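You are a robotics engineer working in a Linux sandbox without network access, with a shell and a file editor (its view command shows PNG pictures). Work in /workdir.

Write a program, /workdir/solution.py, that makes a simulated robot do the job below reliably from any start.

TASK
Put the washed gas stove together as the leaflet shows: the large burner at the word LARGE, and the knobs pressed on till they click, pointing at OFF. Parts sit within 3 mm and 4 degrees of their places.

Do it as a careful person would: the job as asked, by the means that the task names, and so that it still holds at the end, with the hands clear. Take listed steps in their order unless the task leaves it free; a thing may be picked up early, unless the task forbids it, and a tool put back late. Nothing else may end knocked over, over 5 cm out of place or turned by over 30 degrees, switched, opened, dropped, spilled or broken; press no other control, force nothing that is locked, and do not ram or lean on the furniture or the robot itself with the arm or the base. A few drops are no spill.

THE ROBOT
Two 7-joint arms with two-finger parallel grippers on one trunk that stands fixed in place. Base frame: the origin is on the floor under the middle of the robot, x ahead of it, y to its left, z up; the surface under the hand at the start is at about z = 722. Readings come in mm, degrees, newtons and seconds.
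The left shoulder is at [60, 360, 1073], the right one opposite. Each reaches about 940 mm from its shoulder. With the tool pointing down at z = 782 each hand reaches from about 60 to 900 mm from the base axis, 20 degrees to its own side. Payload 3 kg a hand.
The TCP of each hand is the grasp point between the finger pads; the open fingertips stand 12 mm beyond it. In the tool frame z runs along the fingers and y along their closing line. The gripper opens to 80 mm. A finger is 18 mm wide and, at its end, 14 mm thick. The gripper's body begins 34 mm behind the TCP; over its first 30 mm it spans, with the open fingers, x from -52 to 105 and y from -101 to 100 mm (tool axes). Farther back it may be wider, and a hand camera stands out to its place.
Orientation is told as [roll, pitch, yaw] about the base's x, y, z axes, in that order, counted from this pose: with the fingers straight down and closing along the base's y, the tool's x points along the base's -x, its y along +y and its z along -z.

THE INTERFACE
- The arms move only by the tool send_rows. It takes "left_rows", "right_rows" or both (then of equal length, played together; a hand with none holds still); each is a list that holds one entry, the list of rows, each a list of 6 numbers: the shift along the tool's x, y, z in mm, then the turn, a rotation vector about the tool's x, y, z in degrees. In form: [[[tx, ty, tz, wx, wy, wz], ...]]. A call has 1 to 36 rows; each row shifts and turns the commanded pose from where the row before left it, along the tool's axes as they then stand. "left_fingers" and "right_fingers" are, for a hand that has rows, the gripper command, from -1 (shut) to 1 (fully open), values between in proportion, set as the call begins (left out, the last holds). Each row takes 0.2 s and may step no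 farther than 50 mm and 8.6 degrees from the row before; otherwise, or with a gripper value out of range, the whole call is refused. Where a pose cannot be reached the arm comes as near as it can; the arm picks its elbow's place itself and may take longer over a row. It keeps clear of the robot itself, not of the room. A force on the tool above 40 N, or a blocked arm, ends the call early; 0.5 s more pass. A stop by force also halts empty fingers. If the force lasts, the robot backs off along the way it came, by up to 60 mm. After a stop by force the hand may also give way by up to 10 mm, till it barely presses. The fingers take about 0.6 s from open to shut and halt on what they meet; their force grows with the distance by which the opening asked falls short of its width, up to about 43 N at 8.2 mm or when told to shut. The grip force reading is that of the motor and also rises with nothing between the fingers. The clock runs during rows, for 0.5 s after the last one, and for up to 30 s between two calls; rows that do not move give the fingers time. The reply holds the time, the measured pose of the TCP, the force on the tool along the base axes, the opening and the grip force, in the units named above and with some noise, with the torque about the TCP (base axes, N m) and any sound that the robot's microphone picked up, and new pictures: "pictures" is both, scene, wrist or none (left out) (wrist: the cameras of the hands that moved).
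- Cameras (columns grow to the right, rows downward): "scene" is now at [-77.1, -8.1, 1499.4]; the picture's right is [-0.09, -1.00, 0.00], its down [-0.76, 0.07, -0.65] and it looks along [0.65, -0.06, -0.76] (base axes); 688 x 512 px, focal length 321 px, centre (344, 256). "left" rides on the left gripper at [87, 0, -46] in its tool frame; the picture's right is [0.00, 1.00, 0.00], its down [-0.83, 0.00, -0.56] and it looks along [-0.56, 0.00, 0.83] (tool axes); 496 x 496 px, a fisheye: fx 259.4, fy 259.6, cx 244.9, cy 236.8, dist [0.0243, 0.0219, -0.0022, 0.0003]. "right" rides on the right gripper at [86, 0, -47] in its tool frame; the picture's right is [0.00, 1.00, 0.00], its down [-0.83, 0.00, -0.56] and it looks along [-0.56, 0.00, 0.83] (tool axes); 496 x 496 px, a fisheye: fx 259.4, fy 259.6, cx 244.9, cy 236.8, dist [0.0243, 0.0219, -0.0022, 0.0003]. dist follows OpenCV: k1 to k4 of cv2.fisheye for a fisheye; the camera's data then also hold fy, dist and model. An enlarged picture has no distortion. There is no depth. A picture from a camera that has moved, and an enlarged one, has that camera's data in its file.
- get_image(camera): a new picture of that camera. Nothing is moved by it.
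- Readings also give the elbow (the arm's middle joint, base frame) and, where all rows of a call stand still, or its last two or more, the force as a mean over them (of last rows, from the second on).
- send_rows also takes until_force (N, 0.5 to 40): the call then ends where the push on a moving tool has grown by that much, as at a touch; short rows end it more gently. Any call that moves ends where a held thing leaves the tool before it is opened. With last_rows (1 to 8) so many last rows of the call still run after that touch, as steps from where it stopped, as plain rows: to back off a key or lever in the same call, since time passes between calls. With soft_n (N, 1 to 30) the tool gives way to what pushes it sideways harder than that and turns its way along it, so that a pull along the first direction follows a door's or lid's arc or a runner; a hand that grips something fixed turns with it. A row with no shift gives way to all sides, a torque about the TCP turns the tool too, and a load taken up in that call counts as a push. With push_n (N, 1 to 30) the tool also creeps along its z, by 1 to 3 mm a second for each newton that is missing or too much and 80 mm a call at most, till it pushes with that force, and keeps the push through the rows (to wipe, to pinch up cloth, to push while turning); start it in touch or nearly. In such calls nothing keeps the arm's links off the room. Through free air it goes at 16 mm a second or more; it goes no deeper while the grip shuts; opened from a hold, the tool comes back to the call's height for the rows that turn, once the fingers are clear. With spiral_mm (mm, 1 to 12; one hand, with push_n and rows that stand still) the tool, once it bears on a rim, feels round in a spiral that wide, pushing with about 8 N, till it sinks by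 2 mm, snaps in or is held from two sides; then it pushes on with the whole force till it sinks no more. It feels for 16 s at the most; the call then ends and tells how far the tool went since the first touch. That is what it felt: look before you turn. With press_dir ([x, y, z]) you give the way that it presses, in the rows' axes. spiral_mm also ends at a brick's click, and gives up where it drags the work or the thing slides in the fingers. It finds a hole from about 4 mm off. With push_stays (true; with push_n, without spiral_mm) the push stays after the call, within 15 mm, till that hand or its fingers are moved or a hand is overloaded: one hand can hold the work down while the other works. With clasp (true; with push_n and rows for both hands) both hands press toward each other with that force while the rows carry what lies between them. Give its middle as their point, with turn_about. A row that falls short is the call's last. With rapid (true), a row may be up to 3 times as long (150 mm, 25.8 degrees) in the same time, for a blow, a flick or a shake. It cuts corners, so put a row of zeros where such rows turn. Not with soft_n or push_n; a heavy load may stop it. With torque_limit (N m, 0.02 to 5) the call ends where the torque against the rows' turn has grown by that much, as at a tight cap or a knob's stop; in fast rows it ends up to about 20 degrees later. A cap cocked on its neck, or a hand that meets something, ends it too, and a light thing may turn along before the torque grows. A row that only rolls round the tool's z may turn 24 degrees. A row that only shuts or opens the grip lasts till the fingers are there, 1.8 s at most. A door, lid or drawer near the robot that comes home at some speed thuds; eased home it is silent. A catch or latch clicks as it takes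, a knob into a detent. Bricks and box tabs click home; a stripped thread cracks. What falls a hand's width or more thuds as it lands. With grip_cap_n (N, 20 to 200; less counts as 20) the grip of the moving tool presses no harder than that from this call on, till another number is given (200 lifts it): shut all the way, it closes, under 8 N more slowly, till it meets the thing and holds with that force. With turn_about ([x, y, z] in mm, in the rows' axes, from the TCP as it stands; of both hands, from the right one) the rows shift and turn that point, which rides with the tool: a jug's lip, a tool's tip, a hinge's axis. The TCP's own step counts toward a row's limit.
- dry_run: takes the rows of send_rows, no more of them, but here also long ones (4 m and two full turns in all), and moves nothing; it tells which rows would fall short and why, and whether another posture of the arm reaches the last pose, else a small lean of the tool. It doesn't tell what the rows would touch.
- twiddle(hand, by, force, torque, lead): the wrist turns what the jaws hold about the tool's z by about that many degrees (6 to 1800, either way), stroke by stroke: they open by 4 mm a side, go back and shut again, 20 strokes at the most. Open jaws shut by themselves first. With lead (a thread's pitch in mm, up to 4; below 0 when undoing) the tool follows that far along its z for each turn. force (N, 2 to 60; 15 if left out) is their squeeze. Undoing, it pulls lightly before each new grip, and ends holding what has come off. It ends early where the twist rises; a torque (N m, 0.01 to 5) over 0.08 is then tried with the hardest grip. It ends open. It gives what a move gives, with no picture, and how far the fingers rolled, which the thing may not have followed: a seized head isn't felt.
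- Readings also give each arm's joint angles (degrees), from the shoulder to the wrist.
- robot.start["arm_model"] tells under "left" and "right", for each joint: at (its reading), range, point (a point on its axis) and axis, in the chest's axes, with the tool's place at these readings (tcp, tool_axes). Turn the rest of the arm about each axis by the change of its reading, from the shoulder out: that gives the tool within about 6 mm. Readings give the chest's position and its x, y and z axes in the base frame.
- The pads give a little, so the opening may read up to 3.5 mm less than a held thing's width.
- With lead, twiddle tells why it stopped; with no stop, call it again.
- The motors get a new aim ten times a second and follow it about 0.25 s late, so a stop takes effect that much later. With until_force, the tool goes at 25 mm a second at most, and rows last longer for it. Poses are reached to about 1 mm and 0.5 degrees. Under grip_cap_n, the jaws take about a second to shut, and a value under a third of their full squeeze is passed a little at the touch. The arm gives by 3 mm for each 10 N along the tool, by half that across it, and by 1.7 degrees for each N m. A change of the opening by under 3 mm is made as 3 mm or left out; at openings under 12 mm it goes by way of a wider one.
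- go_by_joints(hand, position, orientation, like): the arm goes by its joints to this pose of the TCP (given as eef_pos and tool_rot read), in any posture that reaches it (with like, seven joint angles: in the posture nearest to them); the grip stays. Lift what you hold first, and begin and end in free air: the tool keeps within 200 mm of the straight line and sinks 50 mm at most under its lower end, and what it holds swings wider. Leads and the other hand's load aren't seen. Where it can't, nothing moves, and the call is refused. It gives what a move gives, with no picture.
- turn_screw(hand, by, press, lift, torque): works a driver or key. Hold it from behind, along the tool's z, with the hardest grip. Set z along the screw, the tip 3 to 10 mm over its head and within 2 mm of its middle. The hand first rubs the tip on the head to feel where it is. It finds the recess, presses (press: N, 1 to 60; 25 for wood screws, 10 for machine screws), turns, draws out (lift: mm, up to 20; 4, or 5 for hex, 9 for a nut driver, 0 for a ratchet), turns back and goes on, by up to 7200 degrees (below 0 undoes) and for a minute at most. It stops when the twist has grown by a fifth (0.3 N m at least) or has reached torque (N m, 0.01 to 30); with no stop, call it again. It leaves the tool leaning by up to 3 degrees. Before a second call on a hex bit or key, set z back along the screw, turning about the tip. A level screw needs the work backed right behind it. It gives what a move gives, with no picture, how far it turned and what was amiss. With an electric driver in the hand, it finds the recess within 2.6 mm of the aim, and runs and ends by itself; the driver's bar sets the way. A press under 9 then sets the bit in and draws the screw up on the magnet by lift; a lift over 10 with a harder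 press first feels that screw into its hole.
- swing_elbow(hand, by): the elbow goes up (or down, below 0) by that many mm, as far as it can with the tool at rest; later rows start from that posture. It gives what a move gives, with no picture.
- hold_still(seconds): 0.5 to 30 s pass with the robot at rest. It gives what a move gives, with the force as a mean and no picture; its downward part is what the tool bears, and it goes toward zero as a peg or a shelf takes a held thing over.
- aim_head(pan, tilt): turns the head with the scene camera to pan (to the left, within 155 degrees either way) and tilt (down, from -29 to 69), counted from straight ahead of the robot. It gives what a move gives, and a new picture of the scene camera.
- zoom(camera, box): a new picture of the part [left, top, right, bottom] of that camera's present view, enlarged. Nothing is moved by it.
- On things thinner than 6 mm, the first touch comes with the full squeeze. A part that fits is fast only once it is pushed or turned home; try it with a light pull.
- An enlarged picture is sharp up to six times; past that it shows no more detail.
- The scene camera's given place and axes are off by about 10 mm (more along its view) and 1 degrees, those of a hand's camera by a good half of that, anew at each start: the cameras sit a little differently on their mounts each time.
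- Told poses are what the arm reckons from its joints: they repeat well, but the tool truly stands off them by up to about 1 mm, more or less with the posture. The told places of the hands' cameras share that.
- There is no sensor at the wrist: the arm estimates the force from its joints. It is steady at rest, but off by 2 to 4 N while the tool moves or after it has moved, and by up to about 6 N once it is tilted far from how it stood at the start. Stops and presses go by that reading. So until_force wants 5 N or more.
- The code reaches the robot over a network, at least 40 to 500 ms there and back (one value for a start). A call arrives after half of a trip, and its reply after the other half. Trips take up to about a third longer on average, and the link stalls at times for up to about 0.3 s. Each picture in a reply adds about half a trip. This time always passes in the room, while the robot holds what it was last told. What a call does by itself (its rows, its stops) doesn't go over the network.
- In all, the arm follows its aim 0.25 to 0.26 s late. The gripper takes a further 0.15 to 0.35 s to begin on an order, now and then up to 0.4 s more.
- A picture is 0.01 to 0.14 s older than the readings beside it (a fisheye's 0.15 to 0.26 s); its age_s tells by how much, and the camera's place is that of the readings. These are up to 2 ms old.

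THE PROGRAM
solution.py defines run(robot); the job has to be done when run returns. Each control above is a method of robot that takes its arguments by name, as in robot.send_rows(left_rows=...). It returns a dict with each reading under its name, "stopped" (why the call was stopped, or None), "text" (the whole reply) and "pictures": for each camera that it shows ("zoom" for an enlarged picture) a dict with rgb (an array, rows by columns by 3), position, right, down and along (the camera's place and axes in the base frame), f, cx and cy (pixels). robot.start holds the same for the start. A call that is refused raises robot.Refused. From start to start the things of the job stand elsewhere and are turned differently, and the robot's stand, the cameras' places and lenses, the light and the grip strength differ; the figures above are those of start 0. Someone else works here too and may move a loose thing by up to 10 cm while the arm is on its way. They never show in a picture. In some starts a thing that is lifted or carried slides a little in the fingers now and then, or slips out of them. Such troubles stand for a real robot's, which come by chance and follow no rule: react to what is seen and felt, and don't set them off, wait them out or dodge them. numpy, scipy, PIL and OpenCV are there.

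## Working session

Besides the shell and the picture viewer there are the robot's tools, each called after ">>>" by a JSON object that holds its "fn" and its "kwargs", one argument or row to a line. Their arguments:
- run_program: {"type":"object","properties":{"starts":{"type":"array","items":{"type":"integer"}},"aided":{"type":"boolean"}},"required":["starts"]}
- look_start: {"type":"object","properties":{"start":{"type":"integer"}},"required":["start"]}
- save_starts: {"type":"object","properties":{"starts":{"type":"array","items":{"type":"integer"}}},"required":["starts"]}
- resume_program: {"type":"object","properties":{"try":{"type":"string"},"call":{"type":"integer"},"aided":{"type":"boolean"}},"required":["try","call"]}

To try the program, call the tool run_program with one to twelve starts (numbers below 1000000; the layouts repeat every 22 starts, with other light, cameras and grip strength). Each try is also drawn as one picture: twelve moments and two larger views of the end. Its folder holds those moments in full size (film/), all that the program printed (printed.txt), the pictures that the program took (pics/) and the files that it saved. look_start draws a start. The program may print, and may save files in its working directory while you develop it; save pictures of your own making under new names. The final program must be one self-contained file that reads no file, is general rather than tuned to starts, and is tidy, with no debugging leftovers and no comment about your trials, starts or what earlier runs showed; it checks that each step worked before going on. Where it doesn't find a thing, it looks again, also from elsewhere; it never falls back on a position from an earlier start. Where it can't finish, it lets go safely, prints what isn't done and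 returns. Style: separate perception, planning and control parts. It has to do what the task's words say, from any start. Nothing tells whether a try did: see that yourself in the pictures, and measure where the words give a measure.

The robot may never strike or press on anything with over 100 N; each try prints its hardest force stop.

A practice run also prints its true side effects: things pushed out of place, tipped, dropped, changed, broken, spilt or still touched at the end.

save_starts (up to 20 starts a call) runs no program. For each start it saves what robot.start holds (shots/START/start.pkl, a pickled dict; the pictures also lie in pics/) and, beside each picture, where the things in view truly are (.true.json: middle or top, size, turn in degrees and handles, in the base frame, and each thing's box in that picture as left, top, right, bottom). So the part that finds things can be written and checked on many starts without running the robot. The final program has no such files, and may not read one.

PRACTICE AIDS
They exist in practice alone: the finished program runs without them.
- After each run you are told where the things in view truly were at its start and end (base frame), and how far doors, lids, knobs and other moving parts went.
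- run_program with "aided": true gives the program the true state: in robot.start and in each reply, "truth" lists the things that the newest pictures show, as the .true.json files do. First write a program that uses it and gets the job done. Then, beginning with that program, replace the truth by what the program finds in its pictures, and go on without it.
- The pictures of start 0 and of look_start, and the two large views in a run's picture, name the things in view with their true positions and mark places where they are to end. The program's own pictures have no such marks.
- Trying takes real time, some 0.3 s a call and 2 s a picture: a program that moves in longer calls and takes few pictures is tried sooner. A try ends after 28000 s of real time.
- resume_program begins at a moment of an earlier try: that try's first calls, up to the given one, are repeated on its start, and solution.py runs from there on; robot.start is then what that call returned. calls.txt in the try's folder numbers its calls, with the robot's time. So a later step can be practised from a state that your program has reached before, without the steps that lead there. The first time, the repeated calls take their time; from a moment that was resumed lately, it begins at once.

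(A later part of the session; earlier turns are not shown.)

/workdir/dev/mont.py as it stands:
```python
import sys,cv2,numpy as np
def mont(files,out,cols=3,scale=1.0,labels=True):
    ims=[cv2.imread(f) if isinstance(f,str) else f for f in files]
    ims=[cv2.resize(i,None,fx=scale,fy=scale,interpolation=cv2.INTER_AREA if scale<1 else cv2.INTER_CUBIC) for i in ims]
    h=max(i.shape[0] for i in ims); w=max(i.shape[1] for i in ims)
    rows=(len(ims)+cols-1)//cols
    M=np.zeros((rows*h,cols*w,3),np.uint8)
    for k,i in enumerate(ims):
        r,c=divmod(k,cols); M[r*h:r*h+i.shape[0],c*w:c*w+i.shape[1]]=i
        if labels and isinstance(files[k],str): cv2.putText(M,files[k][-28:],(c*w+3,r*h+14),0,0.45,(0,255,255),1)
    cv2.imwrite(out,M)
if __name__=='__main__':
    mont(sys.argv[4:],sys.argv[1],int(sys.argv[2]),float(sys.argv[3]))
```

```bash
cd /workdir && cat src/d_scene.py; cat dev/trace.py
```

```text
SURE_FIND = 1.3     # the merit from which on a search needn't go on


def spot_stove(view):
    """The rough pose of the stove from its red top, or None."""
    step = 4.0
    grid = plane_grid(shift(600, 0, ROUGH_TABLE_HEIGHT + STOVE_HEIGHT), 550, 900, step)
    red = (redness(view.sample(view.project(grid))) > 0.12).astype(np.uint8)
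    red = cv2.morphologyEx(red, cv2.MORPH_OPEN, np.ones((5, 5), np.uint8))
    count, labels, stats, _ = cv2.connectedComponentsWithStats(red)
    if count < 2:
        return None
    top = grid[labels == 1 + stats[1:, cv2.CC_STAT_AREA].argmax()]
    middle, sides, angle = cv2.minAreaRect(top[:, :2].astype(np.float32))
    if np.abs(np.sort(sides) / (2 * STOVE_HALF) - 1).max() > 0.2:
        return None
    return level_pose((*middle, top[0, 2]), wrapped(angle + 90 * (sides[0] > sides[1]), 180))


def adjust(sightings, stove):
    """The stove's pose and each camera's error on its mount that explain all sightings of the stove.

    Each arm may stand a little off its told poses.
    """
    def unpack(values):
        pose = nudged(stove, [*values[:3], 0, 0, values[3]])
        return pose, dict(zip(sightings, values[4:].reshape(-1, 9)))

    def misfit(values):
        pose, errors = unpack(values)
        terms = [values[:4] / [100, 100, 15, 10]]
        for hand, error in errors.items():
            terms.append(error / [6, 6, 8, 0.6, 0.6, 0.6, 0.4, 0.4, 0.2])
            for view, seen in sightings[hand].items():
                camera = shift(*error[6:]) @ nudged(view.told_pose, error[:6])
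                points = transform(pose, seen.points)
                off = ((view.project(points, camera) - seen.pixels) * seen.normals).sum(1)
                terms.append(off / (0.06 * pixels_per_mm(view, points.mean(0)) + 0.08) / np.sqrt(len(off)))
        return np.concatenate(terms)

    pose, errors = unpack(least_squares(misfit, np.zeros(4 + 9 * len(sightings)), method="lm").x)
    return pose, {hand: nudged(np.eye(4), error[:6]) for hand, error in errors.items()}


def likeness(first, second):
    first, second = first - first.mean(), second - second.mean()
    return (first * second).sum() / max(np.sqrt((first ** 2).sum() * (second ** 2).sum()), 1e-9)


def find_large_burner(view, stove):
    """The burner whose word is unlike the two that read SMALL, or None if the words aren't clear."""
    words = []
    for word in BURNER_WORDS:
        pixels = view.project(plane_grid(stove @ word, 14, 38, 0.5))
        if not view.shows(pixels).all():
            return None
        green = view.sample(pixels)[..., 1]
        words.append(cv2.GaussianBlur(green, (0, 0), 1.5) - cv2.GaussianBlur(green, (0, 0), 5))
    alike = [cv2.matchTemplate(words[odd - 1], words[odd - 2][8:-8, 8:-8], cv2.TM_CCOEFF_NORMED).max()
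             for odd in range(3)]
    _, second, best = np.sort(alike)
    return int(np.argmax(alike)) if best > 0.7 and best - second > 0.15 else None


def find_leaflet(views, stove):
    """The leaning sheet behind the stove: the plane on which two views agree about its red pictures."""
    def sheet(distance, yaw):
        return stove @ level_pose((distance, 0, -STOVE_HEIGHT), yaw) @ turn(Y * (LEAFLET_LEAN - 90))

    def prints(pose):
        grid = plane_grid(pose @ shift(100), 90, 450, 6)
        return [view.sample(view.project(grid), red) for view, red in zip(views, reds)]

    reds = [cv2.GaussianBlur(np.clip(redness(view.image) - 0.04, 0, 0.1), (0, 0), 1.5) for view in views]
    planes = [sheet(distance, yaw) for distance in range(220, 500, 5) for yaw in span(16, 2)]
    pose = max(planes, key=lambda plane: likeness(*prints(plane)))
    if likeness(*prints(pose)) < 0.5:
        return None
    printed = np.minimum(np.max(prints(pose), axis=0).mean(1), 0.01)
    filling = np.convolve(printed, np.ones(65), "same")
    middle = span(450, 6)[filling > 0.995 * filling.max()].mean()
    return LEAFLET.moved(pose @ shift(y=middle))


def colour_doubt(view, kind, pose):
    """How much the colours of its upper faces speak against a part at this pose; glare may brighten black."""
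    colour = np.median(view.colours(transform(pose, circle(*kind.face, 8)[0])), axis=0)
    bright = colour.mean() / view.light
    if brassy(colour) != (kind.colour == "brass") or colour[0] > 1.7 * colour[1] + 10:
        return np.inf
    return 0.35 * {"brass": False, "black": bright > 0.44, "steel": bright < 0.3}[kind.colour]


def circle_votes(edges, radius):
    """How well a circle of that many pixels about each pixel runs along edges."""
    xs, ys = np.meshgrid(span(radius + 2, 1), span(radius + 2, 1))
    weights = np.exp(-(np.hypot(xs, ys) - radius) ** 2)
    doubled = np.exp(2j * np.arctan2(ys, xs)) * weights / weights.sum()
    return cv2.filter2D(edges[..., 0], -1, doubled.real) + cv2.filter2D(edges[..., 1], -1, doubled.imag)


def spot_circles(view, floor):
    """Each kind with the poses on a level floor at which the view shows its circles."""
    step = np.clip((view.eye[2] - floor) / 180, 1.2, 2)
    grid = plane_grid(shift(*view.eye[:2], floor), 220 * step, 220 * step, step)
    fields = {}
    for kind in KINDS:
        votes = 0
        for radius, level in kind.circles:
            if level not in fields:
                pixels = view.project(grid + Z * level)
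                fields[level] = edge_field(view.sample(pixels), 1.0) * view.shows(pixels)[..., None]
            votes = votes + circle_votes(fields[level], radius / step) / len(kind.circles)
        for place in grid[(votes > 0.3) & (votes == cv2.dilate(votes, np.ones((15, 15))))]:
            yield kind, shift(*place)


def shown_share(view, kind, pose, cover):
    return view.sees(transform(pose, circle(*kind.circles[0], 6)[0]), cover).mean()


def fit_upright(view, kind, pose, cover, scope):
    """Fits a part that stands level near the pose."""
    guesses = [pose @ turn(Z * yaw) for yaw in np.arange(0, kind.symmetry or 1, 10)]
    return locate([view], kind.shape, guesses, scope, (10, 10, 0, 0, 0, 10 * bool(kind.symmetry)), cover)


def spot_parts(view, world):
    """The loose parts that stand upright in the view, as (trust, kind, pose)."""
    fixed, cover = world.solids(*world.loose_parts()), world.furniture()
    known = [(part.kind, part.pose) for part in world.loose_parts() if not part.lost and not world.askew(part)]
    circles = [*spot_circles(view, world.table), *spot_circles(view, world.stove[2, 3])]
    for kind, pose in known + circles:
        sharpness = min(pixels_per_mm(view, place_of(pose)), 1)
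        if (abs(world.floor_under(place_of(pose)) - pose[2, 3]) > 1 or sharpness < 0.5
                or kind is not SUPPORT and colour_doubt(view, kind, pose) > 1
                or shown_share(view, kind, pose, cover) < 0.5
                or clearance(transform(pose, kind.skin), fixed) < -2):
            continue
        seen = fit_upright(view, kind, pose, cover, max(4, kind.radius / 5))
        merit = seen.merit - colour_doubt(view, kind, seen.pose)
        if merit > 1.0:
            evidence = sharpness + shown_share(view, kind, pose, cover) + 0.1 * len(kind.circles) + kind.radius / 200
            yield merit + evidence, kind, seen.pose


def overlap(part, other):
    return (apart(part.pose, other.pose) < 15
            or clearance(transform(part.pose, part.kind.skin), other.solids()) < -2)


def in_plain_sight(view, world, part):
    steep = unit(view.eye - place_of(part.pose))[2] > 0.6
    return steep and shown_share(view, part.kind, part.pose, world.cover(part.pose, part)) > 0.7


def take_stock(views, world):
    """Brings the places of the loose parts up to date; gives those that the views show."""
    found = []
    for _, kind, pose in sorted((entry for view in views for entry in spot_parts(view, world)),
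                                key=lambda entry: -entry[0]):
        if not any(overlap(Part(kind, pose), thing) for thing in found):
            found.append(Part(kind, pose))
    unseen, seen = world.loose_parts(), []
    for part in unseen:
        part.lost = part.lost or any(in_plain_sight(view, world, part) for view in views)
    for moved in (False, True):
        for thing in list(found):
            alike = [part for part in unseen if part.kind is thing.kind
                     and (part.lost if moved else part.pose is not None and apart(part.pose, thing.pose) < 15)]
            if alike:
                part = min(alike, key=lambda one: np.inf if one.pose is None else apart(one.pose, thing.pose))
                part.pose, part.lost = thing.pose, False
                found.remove(thing)
                unseen.remove(part)
                seen.append(part)
    return seen


def attitudes(kind, step):
    """Turns of a part that are spread evenly over all that its outline can tell apart."""
    for tilt in np.arange(0, 181, step):
        for way in np.linspace(0, 360, max(1, round(360 * np.sin(np.radians(tilt)) / step)), endpoint=False):
            for yaw in np.arange(0, min(kind.symmetry, 180) or 1, 22.5 if kind is SUPPORT else 45):
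                yield turn(tilt * direction(way)) @ turn(Z * yaw)


def strange_places(views, world, kind, centre):
    """The places round a centre at which all views show the most edges within the size of a part."""
    step, peaks = 3.0, []
    grid = plane_grid(shift(*centre[:2]), 330, 330, step)
    disc = cv2.getStructuringElement(cv2.MORPH_ELLIPSE, (2 * round(kind.radius / step) + 3,) * 2)
    nearness = 1 / (1 + length(grid[..., :2] - centre[:2]) / 200)
    for level in world.table + np.arange(15, 150, 25):
        counts, plane = [], grid + Z * level
        for view in views:
            pixels, free = view.project(plane), view.sees(plane)
            edges, tint = (cv2.filter2D(view.sample(pixels, image) * free, -1, disc)
                           for image in (length(view.edges(1.5)), view.tint))
            counts.append(edges * tint)
        votes = np.sort(counts, axis=0)[:2].mean(0) * nearness * (np.abs(level - world.floor_under(plane) - 40) < 35)
        best = (votes > 1) & (votes == cv2.dilate(votes, disc))
        peaks += zip(votes[best], plane[best])
    places = []
    for _, place in sorted(peaks, key=lambda peak: -peak[0]):
        if all(length(place - other) > kind.radius + 15 for other in places):
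            places.append(place)
            yield place


def fit_freely(views, world, part, place):
    """Fits a part with its middle near a place, however it lies; gives the best few sightings."""
    kind, cover = part.kind, world.cover(shift(*place), part)
    foot = shift(z=-kind.height / 2)
    shape, step, angle = kind.all_round.moved(foot), max(kind.radius / 7, 4.5), 20.0
    poses = [world.lowered(kind, shift(*place) @ attitude @ foot) @ inverse(foot) for attitude in attitudes(kind, angle)]
    poses = [shift(z=max(place[2] - pose[2, 3], 15)) @ pose for pose in poses]
    found = sweep(views, shape, poses, lattice(np.eye(3), (3 * step, 3 * step, 18), [step] * 3), step, cover)
    by_tilt = {}
    for _, pose in found:
        by_tilt.setdefault(round(tilt_of(pose)), pose)
    for pose in [by_tilt.pop(0), *by_tilt.values()][:7]:
        freedom = np.array([tilt_of(pose) > 1, tilt_of(pose) > 1, kind.symmetry > 0], float)
        for share in (0.5, 0.25, 0.12):
            poses = [pose @ turn(angle * share * change) for change in lattice(np.diag([1, 1, 1.5]), freedom, [1] * 3)]
            offsets = step * share * lattice(np.eye(3), (2, 2, 3), [1] * 3)
            score, pose = sweep(views, shape, poses, offsets, step * share, cover)[0]
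        seen = refine(views, shape, pose, (5, 5, 5, *5 * freedom), cover)
        yield replace(seen, pose=seen.pose @ foot, clarity=score - 0.06 * freedom[0] - 0.06 * (tilt_of(pose) > 90))


def by_its_mark(views, pose):
    """A knob's pose, turned about if its white mark lies at the other end."""
    return max(pose, pose @ turn(180 * Z),
               key=lambda one: sum(view.colours(transform(one, [(9, 0, KNOB.height)])).sum() for view in views))


def can_rest(world, part, pose):
    """Whether the part would touch something at this pose, and sink into nothing."""
    points = transform(pose, part.kind.all_round.points)
    gap = min(clearance(points, world.solids(part)), points[:, 2].min() - world.table)
    return -4 < gap < 4


def narrowed(views, world, part):
    """The views with only those edges that may be the part's."""
    alike = [other.kind.shape.moved(other.pose) for other in world.others(part)
             if part.kind.colour in ("steel", other.kind.colour) or other.kind is PAN and part.kind is not SUPPORT]
    known = joined([STOVE.moved(world.stove), *alike])
    return [view.narrowed(part.kind.colour, known) for view in views]


def search(views, world, part, centre):
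    """Seeks a part that may lie in any way; gives the sighting that suits all views best."""
    views, best = narrowed(views, world, part), Sighting(shift(*centre))
    for place in itertools.islice(strange_places(views, world, part.kind, centre), 7):
        for seen in fit_freely(views, world, part, place):
            shares = sorted(shown_share(view, part.kind, seen.pose, world.cover(seen.pose, part)) for view in views)
            if seen.merit > best.merit and shares[-2] > 0.4 and can_rest(world, part, seen.pose):
                best = seen
        if best.merit > SURE_FIND:
            break
    return replace(best, pose=by_its_mark(views, best.pose)) if part.kind is KNOB else best


def fit_held(view, shape, tool, hold):
    """Fits a part in the fingers, where it may have slid along the pads and turned between them."""
    closing = tool[:3, 1]
    plane = closing, unit(np.cross(closing, place_of(tool @ inverse(hold)) - view.eye))
    shape, best = shape.moved(inverse(hold)), Sighting(tool)
    for scope, swivel in ((3, 4), (14, 36)):
        if best.merit < 1.15:
            guesses = [tool @ turn(Y * angle) for angle in span(swivel, 4)]
            best = best_of([best, locate([view], shape, guesses, scope, (3, 1, 3, 1, 5, 1), (), scope, plane)])
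    # A picture tells distance poorly, so a part that hasn't visibly slid is taken to be as deep as it was gripped.
    firm = refine([view], shape, tool, (1, 1, 0, 0.1, 0.1, 1))
    if firm.agreement > best.agreement - 0.1 and abs((inverse(tool) @ firm.pose)[0, 3]) < 1:
        best.pose = firm.pose
    return replace(best, pose=best.pose @ inverse(hold))


def ridge_turn(view, pose):
    """By how much a knob's ridge is turned against this pose."""
    seen = locate([view], KNOB.shape, [pose @ turn(Z * yaw) for yaw in range(0, 360, 8)], 5, (3, 3, 1, 2, 2, 6))
    return wrapped(yaw_of(inverse(pose) @ seen.pose), 180)


def fit_guide(view, world, seat, part):
    """Fits the thing that guides a held part into its seat; gives the seat's pose."""
    pose = world.stove @ seat.guide_local
    cover = part.kind.shape.moved(part.pose).solids
    if seat.guide is SOCKET or seat.kind is SUPPORT:
        cover += world.cover(pose, part)
    seen = locate([view], seat.guide, [pose], 4, (3, 3, 0.2, 0, 0, 0), cover)
    return replace(seen, pose=seen.pose @ inverse(seat.guide_local) @ seat.local)


def fit_resting(view, world, part, scope=4):
    """Fits a part near its last pose."""
    slack = (3, 3, 1, 2, 2, 5 * bool(part.kind.symmetry))
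    return locate([view], part.shape, [part.pose], scope, slack, world.cover(part.pose, part))


def sits_in(pose, world, seat):
    """A seat centres its part, so one that lies level and at the right height there is in place."""
    miss = inverse(world.stove @ seat.local) @ pose
    turned = wrapped(yaw_of(miss), seat.kind.symmetry) if seat.kind.symmetry else 0
    return length(miss[:2, 3]) < 4.5 and abs(miss[2, 3]) < 2.8 and tilt_of(miss) < 3 and abs(turned) < 3


def looks_seated(view, world, seat):
    seen = fit_resting(view, world, seat.part)
    return seen.merit > 0.95 and sits_in(seen.pose, world, seat)




import pickle, sys
np.set_printoptions(suppress=True,precision=1,linewidth=200,legacy='1.25')
_log=open('trace.txt','w'); _S={'t':0,'n':0,'pics':[],'truth':None}
def T(*a): print(f"{_S['t']:6.1f}",*a,file=_log,flush=True)
def _d(p): return f"{place_of(p)}{turn_vector(p)}"
class _R:
    def __init__(s,r): s.r=r; s.start=r.start; s.Refused=r.Refused
    def __getattr__(s,n):
        def f(**k):
            o=getattr(s.r,n)(**k); _S['t']=o.get('t',_S['t']); _S['truth']=o.get('truth',_S['truth'])
            if n=='swing_elbow': T('swing',_S['job'].arms[k['hand']].winding,o[k['hand']+'_joint angles'][2])
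            if n=='go_by_joints': T('UNWIND',k['hand'],_S['job'].arms[k['hand']].winding,np.round(o[k['hand']+'_joint angles']),o['stopped'])
            if n in('send_rows','hold_still') or (n=='dry_run' and 'fall short' in o['text']):
                for l in o['text'].split('\n'):
                    if l and not l.startswith(('t:','stops so far','left_','right_','chest','head','left joints','right joints')): T('   >>',l[:260])
                if o.get('stopped') or 'push_n' in k or _S.get('push'):
                    h='left' if 'left_rows' in k else 'right'; T('   at',o[h+'_eef_pos'],o[h+'_tool_rot'],'F',o[h+'_wrist_force'],'o',o[h+'_opening'],np.round(o[h+'_joint angles']))
                _S['push']='push_n' in k
            return o
        return f
def _enc(o):
    if isinstance(o,dict): return {k:_enc(v) for k,v in o.items()}
    if isinstance(o,(list,tuple)): return [_enc(v) for v in o]
    if isinstance(o,Shape): return next({'__h':(k.name,a)} for k in KINDS for a in('shape','all_round') if getattr(k,a) is o)
    if isinstance(o,Kind): return {'__k':o.name}
    if isinstance(o,World): return dict(__w=1,stove=o.stove,leaflet=_enc(o.leaflet),extent=o.extent,parts=[(p.kind.name,p.pose,p.lost) for p in o.parts],seats=[o.parts.index(s.part) if s.part else None for s in o.seats])
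    if isinstance(o,View): return {'__c':'View',**_enc({k:v for k,v in o.__dict__.items() if k not in('image','edge_fields','heed','tint')})}
    if isinstance(o,Box): return {'__c':'Box',**o.__dict__}
    if isinstance(o,Part): return {'__p':_S['job'].world.parts.index(o)}
    if isinstance(o,Seat): return {'__s':_S['job'].world.seats.index(o)}
    return o
_vi=View.__init__
def _vinit(s,p,*a,**k): _vi(s,p,*a,**k); s.png=cv2.imencode('.png',np.asarray(p['rgb'],np.uint8))[1]
View.__init__=_vinit
def _wrap(name,show):
    f=globals()[name]
    def g(*a):
        _S['pics'].append((name,_S['t'],_enc(a),_S['truth'])); i=len(_S['pics'])-1
        pre=[p.pose for p in _S['job'].world.parts]; r=f(*a); T(f'#{i}',name,show(r,pre,*a)); return r
    globals()[name]=g
_m=lambda r:f'{r.agreement:.2f}+{r.clarity:.2f}'
_wrap('fit_held',lambda r,pre,v,k,tool,hold:f'{_m(r)} {_d(inverse(tool)@r.pose@hold)}')
_wrap('fit_guide',lambda r,pre,v,w,s,p:f'{_m(r)} {place_of(r.pose)-place_of(w.stove@s.local)}')
_wrap('fit_resting',lambda r,pre,v,w,p,*a:f'{p.kind.name} {_m(r)} {_d(inverse(p.pose)@r.pose)}')
_wrap('take_stock',lambda r,pre,v,w,*a:f"{len(r)} seen; lost {[p.kind.name for p in w.parts if p.lost]} moved {[(p.kind.name,round(apart(p.pose,q))) for p,q in zip(w.parts,pre) if q is not None and apart(p.pose,q)>5]}")
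_wrap('search',lambda r,pre,v,w,p,c:f'{p.kind.name} {_m(r)} at {place_of(r.pose)} from {c} tilt {tilt_of(r.pose):.0f}')
_wrap('ridge_turn',lambda r,*a:f'{r:.1f}')
_ch=Job.choose
def _choose(s,*a):
    p=_ch(s,*a); p and T('PLAN',p.hand,p.part.kind.name,place_of(p.part.pose),f'pitch {tilt_of(p.hold@TOOL_DOWN):.0f} cost {p.cost:.0f}',p.seat.name if p.seat else (p.manner,place_of(p.goal))); return p
Job.choose=_choose
_wd=Fitter.take_over
def _to(s):
    _wd(s)
    for a in s.arms.values(): T('MEET',a.hand,a.reading('eef_pos'),a.opening,a.reading('wrist_force'),np.round(a.reading('joint angles')))
Fitter.take_over=_to
_ji=Job.__init__
def _jinit(s,r): _S['job']=s; _ji(s,r)
Job.__init__=_jinit
_si=Setback.__init__
def _sinit(s,*a): _si(s,*a); T('SETBACK',*a)
Setback.__init__=_sinit
_run=run
def run(robot):
    try: _run(_R(robot))
    finally:
        w=_S['job'].world; T('stove',place_of(w.stove),round(yaw_of(w.stove),2))
        pickle.dump(_S['pics'],open('calls.pkl','wb'))
_fe=Arm.feel
def _feel(s,target,force,pace):
    r=_fe(s,target,force,pace)
    if pace<2: T('   felt',r,place_of(s.pose)-place_of(target),s.reading('wrist_force'))
    return r
Arm.feel=_feel
_cr=carrying_routes
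def carrying_routes(w,p,*a):
    r=list(_cr(w,p,*a))
    T('   routes',len(r),*[transform(inverse(w.stove),place_of(q)).round().astype(int) for q in r[0]])
    return r
```

```bash
cd /workdir && cat src/a_geometry.py src/c_view.py
```

```text
"""Puts the gas stove together in the order of its leaflet.

Lengths are in mm, angles in degrees, poses are 4 x 4 matrices in the base frame.
The file has five parts: geometry and models, perception, planning, control, and the job.
"""
import contextlib
import copy
import functools
import itertools
import re
from collections import Counter
from dataclasses import dataclass, field, replace

import cv2
import numpy as np
from scipy.optimize import least_squares
from scipy.spatial.transform import Rotation

# ======================================================================================
# Geometry
# ======================================================================================

X, Y, Z = np.eye(3)
TOOL_DOWN = np.diag([-1.0, 1.0, -1.0, 1.0])


def shift(x=0.0, y=0.0, z=0.0):
    pose = np.eye(4)
    pose[:3, 3] = x, y, z
    return pose


def turn(vector):
    pose = np.eye(4)
    pose[:3, :3] = cv2.Rodrigues(np.radians(np.asarray(vector, float)))[0]
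    return pose


def turn_vector(pose):
    return Rotation.from_matrix(pose[:3, :3]).as_rotvec(degrees=True)


def inverse(pose):
    return np.linalg.inv(pose)


def place_of(pose):
    return pose[:3, 3].copy()


def transform(pose, points):
    return np.asarray(points, float) @ pose[:3, :3].T + pose[:3, 3]


def nudged(pose, change):
    """The pose shifted along and turned about its own axes."""
    return pose @ shift(*change[:3]) @ turn(change[3:])


def length(vectors):
    return np.sqrt(np.einsum("...i,...i", vectors, vectors))


def unit(vectors):
    return vectors / np.maximum(length(vectors), 1e-9)[..., None]


def wrapped(angle, period=360.0):
    return (angle + period / 2) % period - period / 2


def heading(vector):
    return np.degrees(np.arctan2(vector[1], vector[0]))


def direction(angle):
    angle = np.radians(angle)
    return np.stack([np.cos(angle), np.sin(angle), np.zeros_like(angle)], -1)


def lean_of(pose):
    """The level rotation vector that takes the vertical to the pose's z axis."""
    axis = np.cross(Z, pose[:3, 2])
    return unit(axis) * np.degrees(np.arctan2(length(axis), pose[2, 2]))


def tilt_of(pose):
    return np.degrees(np.arccos(np.clip(pose[2, 2], -1, 1)))


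def yaw_of(pose):
    return heading((turn(-lean_of(pose)) @ pose)[:3, 0])


def level_pose(place, yaw):
    return shift(*place) @ turn(Z * yaw)


def apart(pose, other):
    """The level distance between two poses."""
    return length(pose[:2, 3] - other[:2, 3])


def span(half, step):
    count = int(np.ceil(half / step - 1e-9))
    return np.arange(-count, count + 1) * step


class Box:
    def __init__(self, low, high, pose=np.eye(4)):
        low, high = np.array(low, float), np.array(high, float)
        self.half = np.abs(high - low) / 2
        self.pose = pose @ shift(*(low + high) / 2)
        self.to_local = inverse(self.pose)
        self.size = length(self.half)

    def moved(self, pose):
        return Box(-self.half, self.half, pose @ self.pose)

    def distance(self, points):
        beyond = np.abs(transform(self.to_local, points)) - self.half
        return length(np.maximum(beyond, 0)) + np.minimum(beyond.max(-1), 0)

    def first_hit(self, eye, points):
        """Where each ray from the eye meets the box: 1 at its point, infinite for a miss."""
        start = transform(self.to_local, eye)
        rays = transform(self.to_local, points) - start + 1e-9
        bounds = np.stack([(-self.half - start) / rays, (self.half - start) / rays])
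        enter, leave = bounds.min(0).max(-1), bounds.max(0).min(-1)
        return np.where((enter < leave) & (enter > 0), enter, np.inf)

    def edges(self):
        corners = np.array(list(itertools.product((-1, 1), repeat=3)))
        return [transform(self.pose, np.array(pair) * self.half)
                for pair in itertools.combinations(corners, 2) if (pair[0] != pair[1]).sum() == 1]

    def skin(self, step):
        """Points spread over the faces."""
        axes = [np.linspace(-half, half, int(np.ceil(2 * half / step)) + 1) for half in self.half]
        points = np.stack(np.meshgrid(*axes), -1).reshape(-1, 3)
        return transform(self.pose, points[np.isclose(np.abs(points), self.half).any(1)])


class Drum:
    """A cylinder or tube about the z axis of a pose."""

    def __init__(self, radius, low, high, pose=np.eye(4), bore=0.0):
        self.radius, self.low, self.high, self.pose, self.bore = radius, low, high, pose, bore
        self.to_local = inverse(pose)
        self.size = np.hypot(radius, max(-low, high))

    def moved(self, pose):
        return Drum(self.radius, self.low, self.high, pose @ self.pose, self.bore)

    def distance(self, points):
        local = transform(self.to_local, points)
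        radius = length(local[..., :2])
        across = np.maximum(radius - self.radius, self.bore - radius if self.bore else -np.inf)
        along = np.maximum(self.low - local[..., 2], local[..., 2] - self.high)
        inside = np.minimum(np.maximum(across, along), 0)
        return np.hypot(np.maximum(across, 0), np.maximum(along, 0)) + inside

    def skin(self, step):
        """Points spread over the wall and the lower face."""
        heights = np.linspace(self.low, self.high, int(np.ceil((self.high - self.low) / step)) + 1)
        rims = [(self.radius, height) for height in heights]
        rims += [(radius, self.low) for radius in np.arange(self.bore or step, self.radius, step)]
        return transform(self.pose, np.vstack([circle(*rim, step)[0] for rim in rims]))


class Lathe:
    """A surface of revolution about the z axis of a pose, from (radius, height) corners."""

    def __init__(self, profile, pose=np.eye(4)):
        self.profile, self.pose = np.array(profile, float), pose
        self.to_local = inverse(pose)
        self.size = length(self.profile).max()

    def moved(self, pose):
        return Lathe(self.profile, pose @ self.pose)

    def first_hit(self, eye, points):
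        """Where each ray from the eye meets the surface: 1 at its point, infinite for a miss."""
        start = transform(self.to_local, eye)
        rays = transform(self.to_local, points) - start + 1e-9
        (radius, height), (widening, rise) = self.profile[:-1].T, np.diff(self.profile, axis=0).T
        first, onward = (height - start[2]) / rays[:, 2:], rise / rays[:, 2:]
        at = start[:2] + first[..., None] * rays[:, None, :2]
        way = onward[..., None] * rays[:, None, :2]
        square = (way ** 2).sum(-1) - widening ** 2 + 1e-12
        linear = (at * way).sum(-1) - radius * widening
        root = linear ** 2 - square * ((at ** 2).sum(-1) - radius ** 2)
        share = (np.array([-1, 1])[:, None, None] * np.sqrt(np.abs(root)) - linear) / square
        hit = first + share * onward
        return np.where((root > 0) & (share >= 0) & (share <= 1) & (hit > 0), hit, np.inf).min((0, 2))


def circle(radius, height, step):
    """Points and tangents along a level circle."""
    angles = np.linspace(0, 360, max(12, int(2 * np.pi * radius / step)), endpoint=False)
    return direction(angles) * radius + Z * height, direction(angles + 90)


def stroke(start, end, step):
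    """Points and tangents along a straight edge, short of its corners."""
    start, end = np.array(start, float), np.array(end, float)
    shares = np.linspace(0.2, 0.8, max(2, int(0.6 * length(end - start) / step) + 1))
    return start + np.outer(shares, end - start), np.tile(unit(end - start), (len(shares), 1))


def first_hit(solids, eye, points):
    hits = []
    if solids and len(points):
        sights = unit(points - eye).reshape(-1, 3)
        towards = np.array([solid.pose[:3, 3] for solid in solids]) - eye
        misses = length(towards) ** 2 - np.maximum((towards @ sights.T).max(1), 0) ** 2
        hits = [solid.first_hit(eye, points) for solid, miss in zip(solids, misses) if miss < solid.size ** 2]
    return np.min([np.full(points.shape[:-1], np.inf), *hits], axis=0)


def clearance(points, solids, ample=40.0):
    """The least distance from the points to the solids, up to an ample one."""
    middle = points.mean(0)
    reach = length(points - middle).max() + ample
    return min([ample, *(solid.distance(points).min() for solid in solids
                         if length(solid.pose[:3, 3] - middle) < reach + solid.size)])


class Shape:
    """What a camera can see of a thing: its edges, and the solids that may hide them.

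    Of a black thing only the outline counts.
    """

    def __init__(self, edges, solids, black=False):
        self.points = np.vstack([points for points, _ in edges])
        self.tangents = np.vstack([tangents for _, tangents in edges])
        self.solids, self.black = solids, black

    def moved(self, pose):
        edge = transform(pose, self.points), self.tangents @ pose[:3, :3].T
        return Shape([edge], [solid.moved(pose) for solid in self.solids], self.black)


def joined(shapes):
    return Shape([(shape.points, shape.tangents) for shape in shapes],
                 [solid for shape in shapes for solid in shape.solids])


# ======================================================================================
# Perception
# ======================================================================================


class View:
    """A picture with its camera's geometry and the parts of the hand that block it."""

    def __init__(self, picture, mount_error=np.eye(4), blinds=()):
        axes = np.array([picture["right"], picture["down"], picture["along"]], float).T
        self.told_pose = shift(*picture["position"])
        self.told_pose[:3, :3] = Rotation.from_matrix(axes).as_matrix()
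        self.pose = self.told_pose @ mount_error
        self.blinds = list(blinds)
        self.bend = picture.get("dist")
        self.focal = np.array([picture["f"], picture.get("fy", picture["f"])], float)
        self.centre = np.array([picture["cx"], picture["cy"]], float) - 0.5
        self.image = cv2.GaussianBlur(np.asarray(picture["rgb"], np.float32), (0, 0), 0.8)
        self.size = np.array(self.image.shape[1::-1])
        self.light = np.percentile(self.image[::4, ::4], 75)
        self.tint, self.heed, self.edge_fields = None, 1.0, {}

    @property
    def eye(self):
        return self.pose[:3, 3]

    def project(self, points, camera=None):
        local = transform(inverse(self.pose if camera is None else camera), points)
        if self.bend is None:
            return self.centre + self.focal * local[..., :2] / np.maximum(local[..., 2:], 1e-3)
        angle = np.arctan2(length(local[..., :2]), local[..., 2])
        radius = angle * np.polyval([*self.bend[::-1], 1], angle ** 2)
        return self.centre + self.focal * unit(local[..., :2]) * radius[..., None]

    def shows(self, pixels, border=3):
        within = ((pixels >= border) & (pixels <= self.size - 1 - border)).all(-1)
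        if self.bend is None:
            return within
        return within & (length(pixels - self.centre) < 1.05 * self.focal[0])

    def sees(self, points, solids=()):
        """Which points lie in the picture with nothing before them."""
        slack = 0.4 / length(points - self.eye)
        free = first_hit([*self.blinds, *solids], self.eye, points) > 1 - slack
        return free & self.shows(self.project(points))

    def sample(self, pixels, image=None):
        pixels = np.asarray(pixels, np.float32)
        return cv2.remap(self.image if image is None else image, pixels, None, cv2.INTER_LINEAR)

    def edges(self, blur):
        blur = round(2 * blur) / 2
        if blur not in self.edge_fields:
            self.edge_fields[blur] = edge_field(self.image, blur, self.heed)
        return self.edge_fields[blur]

    def narrowed(self, colour, known):
        """The same view, blind to the edges of a known shape and to those that don't border on the colour."""
        mask = np.zeros(self.image.shape[:2], np.uint8)
        dashes = self.project(known.points[:, None] + np.array([[-3], [3]]) * known.tangents[:, None])
        cv2.polylines(mask, np.rint(dashes[self.shows(dashes).all(1)]).astype(np.int32), False, 1, 3)
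        view = copy.copy(self)
        view.tint = tinted(self.image, self.light, colour).astype(np.float32)
        view.heed, view.edge_fields = (mask == 0) * cv2.dilate(view.tint, np.ones((7, 7))), {}
        return view

    def colours(self, points):
        return self.sample(self.project(points)[None])[0]


def redness(colours):
    red, green, blue = np.moveaxis(colours, -1, 0)
    return (red - green - np.abs(green - blue)) / (red + green + 20)


def brassy(colours):
    _, green, blue = np.moveaxis(colours, -1, 0)
    return (green - blue) / (green + blue + 10) > 0.22


def tinted(colours, light, colour):
    """How well the colours suit a brass, black or steel part, from 0 to 1."""
    possible = (redness(colours) < 0.1) & (brassy(colours) == (colour == "brass"))
    return possible * np.clip(2.8 - 4 * colours.max(-1) / light, 0, 1) if colour == "black" else possible


def plane_grid(pose, half_x, half_y, step):
    """Points on the x-y plane of a pose, in rows of equal y."""
    xs, ys = np.meshgrid(span(half_x, step), span(half_y, step))
    return transform(pose, np.stack([xs, ys, np.zeros_like(xs)], -1))


def edge_field(image, blur, heed=1.0):
    """An image's edges as vectors of doubled angle, spread over so many pixels."""
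    across, down = cv2.Sobel(image, cv2.CV_32F, 1, 0) / 8, cv2.Sobel(image, cv2.CV_32F, 0, 1) / 8
    xx, yy, xy = (across ** 2).sum(-1), (down ** 2).sum(-1), (across * down).sum(-1)
    grain = max(1.5, 2.5 * np.sqrt(np.median(xx + yy)))
    thin = cv2.Canny((across * 32).astype(np.int16), (down * 32).astype(np.int16),
                     16 * grain, 24 * grain, L2gradient=True) > 0
    vectors = np.dstack([xx - yy, 2 * xy]) * (heed * thin / (xx + yy + grain ** 2))[..., None]
    return cv2.GaussianBlur(vectors.astype(np.float32), (0, 0), blur) * np.float32(2.5 * blur)


@dataclass
class Sighting:
    """A shape laid over pictures, with the edges that were found for it."""
    pose: np.ndarray
    agreement: float = 0.0      # the share of the shape's edge points that met an edge
    points: np.ndarray = None
    pixels: np.ndarray = None
    normals: np.ndarray = None
    clarity: float = 0.0        # how strong the pictures' edges are along the shape's

    @property
    def merit(self):
        return self.agreement + self.clarity


def best_of(sightings):
    return max(sightings, key=lambda seen: seen.merit)


def visible_edges(view, shape, pose, cover):
    """The shape's edge points and tangents, in its own frame, that the view can see."""
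    points, tangents, eye = shape.points, shape.tangents, transform(inverse(pose), view.eye)
    if shape.black:
        aside = 0.7 * unit(np.cross(points - eye, tangents))
        keep = np.isinf(first_hit(shape.solids, eye, np.vstack([points + aside, points - aside]))).reshape(2, -1).any(0)
    else:
        keep = first_hit(shape.solids, eye, points) > 1 - 0.4 / length(points - eye)
    keep[keep] = view.sees(transform(pose, points[keep]), cover)
    return points[keep], tangents[keep]


def drawn(view, pose, points, tangents):
    """The pixels of edge points and the edges' normals in the picture."""
    pixels = view.project(transform(pose, points))
    along = unit(view.project(transform(pose, points + 0.1 * tangents)) - pixels)
    return pixels, along[:, ::-1] * [1, -1]


def pixels_per_mm(view, point):
    aside = unit(np.cross(point - view.eye, view.pose[:3, 1]))
    return length(view.project(point + aside) - view.project(point))


def edge_scores(view, shape, pose, offsets, step, cover):
    """How well the shape runs along the view's edges when it is shifted by each offset."""
    points, tangents = visible_edges(view, shape, pose, cover)
    if len(points) < 12:
        return np.zeros(len(offsets))
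    every = len(points) // 150 + 1
    points, tangents = points[::every], tangents[::every]
    nx, ny = drawn(view, pose, points, tangents)[1].T
    edges = view.edges(np.clip(0.6 * step * pixels_per_mm(view, place_of(pose)), 1, 12))
    values = view.sample(view.project(transform(pose, points) + offsets[:, None]), edges)
    return np.minimum(values[..., 0] * (nx * nx - ny * ny) + values[..., 1] * 2 * nx * ny, 1).mean(1)


def sweep(views, shape, poses, offsets, step, cover):
    """Shifts each pose by the offset that suits it best; gives (score, pose), the best first."""
    found = []
    for pose in poses:
        scores = np.mean([edge_scores(view, shape, pose, offsets, step, cover) for view in views], axis=0)
        found.append((scores.max(), shift(*offsets[scores.argmax()]) @ pose))
    return sorted(found, key=lambda entry: -entry[0])


def nearest_edges(view, pixels, normals, reach):
    """For each pixel, how far along its normal the nearest clear edge lies, and if there is one."""
    steps = span(reach + 1.5, 0.5)
    line = pixels[:, None] + steps[:, None] * normals[:, None]
    along = (normals[:, ::-1] * [1, -1])[:, None]
    colours = np.mean([view.sample(line + side * along) for side in (-1.5, 0, 1.5)], axis=0)
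    slope = length(colours[:, 3:] - colours[:, :-3]) / 1.5
    before, here, after = slope[:, :-2], slope[:, 1:-1], slope[:, 2:]
    peak = (here >= before) & (here > after) & (here > 1.5)
    offsets = steps[2:-3] + 0.25 + 0.25 * (before - after) / np.minimum(before - 2 * here + after, -1e-6)
    merit = peak * here / (here + 10) * np.exp(-0.5 * (steps[2:-3] / (0.7 * reach)) ** 2)
    rows, best = np.arange(len(pixels)), merit.argmax(1)
    return np.where(peak[rows, best], offsets[rows, best], 0), peak[rows, best]


def match_edges(view, pose, points, tangents, reach):
    """For each edge point, the picture's nearest edge and how a change of the pose moves the point toward it."""
    pixels, normals = drawn(view, pose, points, tangents)
    offsets, found = nearest_edges(view, pixels, normals, reach)
    moves = [view.project(transform(nudged(pose, 0.1 * change), points)) - pixels for change in np.eye(6)]
    slopes = 10 * (np.array(moves) * normals).sum(-1).T
    return points, pixels + offsets[:, None] * normals, normals, offsets, found, slopes


def refine(views, shape, pose, slack, cover=()):
    """Lays the shape onto the pictures' edges.

    The slack tells how far the pose may stray along and about its own axes.
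    """
    prior, stiffness = pose, np.diag(1 / np.maximum(slack, 1e-3) ** 2)
    for reach in (6, 4, 3, 2, 2):
        if reach >= 4:
            edges = [visible_edges(view, shape, pose, cover) for view in views]
        matches = [match_edges(view, pose, *edge, reach) for view, edge in zip(views, edges) if len(edge[0]) >= 12]
        if not matches:
            return Sighting(pose)
        points, pixels, normals, offsets, found, slopes = map(np.concatenate, zip(*matches))
        back = inverse(pose) @ prior
        pull = stiffness @ np.r_[place_of(back), turn_vector(back)]
        change = np.zeros(6)
        for _ in range(5):
            weights = found / (1 + ((offsets - slopes @ change) / (0.35 * reach)) ** 2) ** 2
            weighted = slopes.T * weights
            change = np.linalg.solve(weighted @ slopes + stiffness, weighted @ offsets + pull)
        pose = nudged(pose, change)
    tolerance = max(0.8, 0.35 * pixels_per_mm(views[0], place_of(pose)))
    good = found & (np.abs(offsets - slopes @ change) < tolerance)
    return Sighting(pose, good.mean(), points[good], pixels[good], normals[good])


def lattice(axes, halves, steps):
    """All offsets along the axes, up to half a range either way."""
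    spans = [span(half, step) for half, step in zip(halves, steps)]
    return np.stack(np.meshgrid(*spans), -1).reshape(-1, len(spans)) @ np.array(axes)


def locate(views, shape, guesses, scope, slack, cover=(), depth=0.0, plane=(X, Y)):
    """Finds a shape near one of the guessed poses.

    It is sought within scope along the plane's axes, and within depth along the first view's line of sight.
    """
    middle, eye = place_of(guesses[0]), views[0].eye
    axes = [*plane, unit(middle - eye)]
    finest = 1.5 / pixels_per_mm(views[0], middle)
    stretch = 0.7 * length(middle - eye) / length(shape.points - shape.points.mean(0)).max()
    stretch = max(stretch, 1.5) if len(views) == 1 else 1.5
    step = max(scope / 10, finest)
    while True:
        offsets = lattice(axes, (scope, scope, depth), (step, step, step * stretch))
        found = sweep(views, shape, guesses, offsets, step, cover)[:3]
        guesses = [pose for _, pose in found]
        if step <= finest:
            return best_of(replace(refine(views, shape, pose, slack, cover), clarity=score) for score, pose in found)
        scope, depth = min(scope, 3 * step), min(depth, step * stretch)
        step = max(step / 3, finest)
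```

```bash
cd /workdir/dev && cat plansim.log; grep -n "SETBACK\|PLAN" ../runs/030_start119/trace.txt | tail -22 | cut -c1-170; cat lib.py | head -60
```

```text
32: 322.1 PLAN left large burner base [772.8 114.5 720.5] pitch 0 cost 3 left burner
39: 369.4 PLAN right small burner base [796.2 -11.1 720.5] pitch 10 cost 41 right burner
46: 417.4 PLAN left small burner base [855.7 252.9 720.5] pitch 10 cost 83 middle burner
53: 462.2 PLAN right small flame ring [ 785.7 -207.9  720.5] pitch 0 cost 11 right burner
60: 498.8 PLAN right large flame ring [ 799.6 -111.3  720.5] pitch 0 cost 25 left burner
67: 532.2 PLAN right small flame ring [ 888.6 -290.8  720.5] pitch 18 cost 59 middle burner
74: 578.0 PLAN left large burner cap [390.1 540.2 720.5] pitch 0 cost 10 left burner
79: 595.5 SETBACK the left arm was stopped (stopped in row 5 (left hand): the held thing left the tool; the commanded pose is now the measured one)
85: 641.6 PLAN left large burner cap [388.7 540.8 720.5] pitch 0 cost 12 left burner
92: 678.4 PLAN left small burner cap [711.4 231.5 720.5] pitch 0 cost 17 middle burner
99: 711.9 PLAN left small burner cap [302.5 514.5 720.5] pitch 10 cost 42 right burner
106: 767.4 PLAN right pan support [ 735.1 -437.   720.5] pitch 0 cost 1 right burner
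113: 799.6 PLAN right pan support [ 441.5 -510.   720.5] pitch 0 cost 2 middle burner
118: 817.2 SETBACK the right arm was stopped (stopped in row 6 (right hand): the held thing left the tool; the commanded pose is now the measured one)
133:1209.9 PLAN right pan support [ 912.1 -455.7  720.5] pitch 10 cost 39 middle burner
151:1671.0 SETBACK no pan support is in sight and within reach
168:2167.5 SETBACK no pan support is in sight and within reach
185:2607.2 SETBACK no pan support is in sight and within reach
191:2658.6 PLAN right knob [ 761.2 -599.8  720.5] pitch 10 cost 54 middle spindle
204:2707.9 SETBACK no knob is in sight and within reach
213:2783.4 SETBACK no knob is in sight and within reach
222:2869.6 SETBACK no knob is in sight and within reach
import glob,pickle,sys,time
exec(''.join(open(f).read() for f in sorted(glob.glob('/workdir/src/*.py'))))
from mont import mont
np.set_printoptions(suppress=True,precision=2,linewidth=170,legacy='1.25')
def dec(o):
    if isinstance(o,dict):
        if '__c' in o:
            x=object.__new__(globals()[o['__c']]); x.__dict__.update({k:(v.astype(np.float32) if k=='image' else dec(v)) for k,v in o.items() if k!='__c'})
            if o['__c']=='View': x.light=np.percentile(x.image[::4,::4],75); x.edge_fields={}; x.heed=1.0
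            return x
        return {k:dec(v) for k,v in o.items()}
    if isinstance(o,list): return [dec(v) for v in o]
    return o
def load(f): return dec(pickle.load(open(f,'rb')))
def bgr(v): return (255*(np.clip(v.image[...,::-1],0,255)/255.)**.75).astype(np.uint8).copy()
def overlay(v,shape,pose,cover=(),im=None,col=(0,255,0)):
    im=bgr(v) if im is None else im
    p,t=visible_edges(v,shape,pose,cover)
    for u in v.project(transform(pose,p)): cv2.circle(im,(int(round(u[0]*16)),int(round(u[1]*16))),8,col,-1,cv2.LINE_AA,4)
    return im
KN={k.name:k for k in KINDS}
def mkworld(o):
    W=World(o['stove'],dec(o['leaflet']),[Part(KN[n],p,l) for n,p,l in o['parts']],extent=o['extent']); W.steps=leaflet_steps(0); W.seats=sum(W.steps,[])
    for s,i in zip(W.seats,o['seats']): s.part=None if i is None else W.parts[i]
    return W
CACHE={}
def call(run,i):
    if run not in CACHE: CACHE.clear(); CACHE[run]=pickle.load(open(glob.glob(f'/workdir/runs/{run}/calls.pkl')[0],'rb'))
    name,t,a,truth=CACHE[run][i]; W=next((mkworld(x) for x in a if isinstance(x,dict) and '__w' in x),None)
    def d(x):
        if isinstance(x,list): return [d(y) for y in x]
        if not isinstance(x,dict): return x
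        if '__w' in x: return W
        if '__h' in x: return getattr(KN[x['__h'][0]],x['__h'][1])
        if '__k' in x: return KN[x['__k']]
        if '__p' in x: return W.parts[x['__p']]
        if '__s' in x: return W.seats[x['__s']]
        x=dict(x); x['image']=cv2.GaussianBlur(cv2.imdecode(x['png'],1).astype(np.float32),(0,0),0.8); return dec(x)
    return d(a)
CASES={}
def case(k):
    if not CASES: CASES.update(pickle.load(open('/workdir/dev/cases.pkl','rb')))
    CACHE['x']=CASES; return call('x',k)
def crop(v,im,c,r,n=200):
    u=v.project(c); h=r*pixels_per_mm(v,c); M=np.array([[n/2/h,0,n/2-u[0]*n/2/h],[0,n/2/h,n/2-u[1]*n/2/h]]); return cv2.warpAffine(im,M,(n,n),flags=cv2.INTER_CUBIC),M
def tile(ims,cols):
    ims=list(ims)+[np.zeros_like(ims[0])]*(-len(ims)%cols); return np.vstack([np.hstack(ims[i:i+cols]) for i in range(0,len(ims),cols)])
def truth(k,W,p):
    T=[x for x in CASES[k][3] or [] if x['name'].endswith(p.kind.name) and all(length(np.array(x['centre'])-transform(o.pose,Z*o.kind.height/2))>10 for o in W.others(p) if o.kind is p.kind)]
    return T[0] if T else None
```

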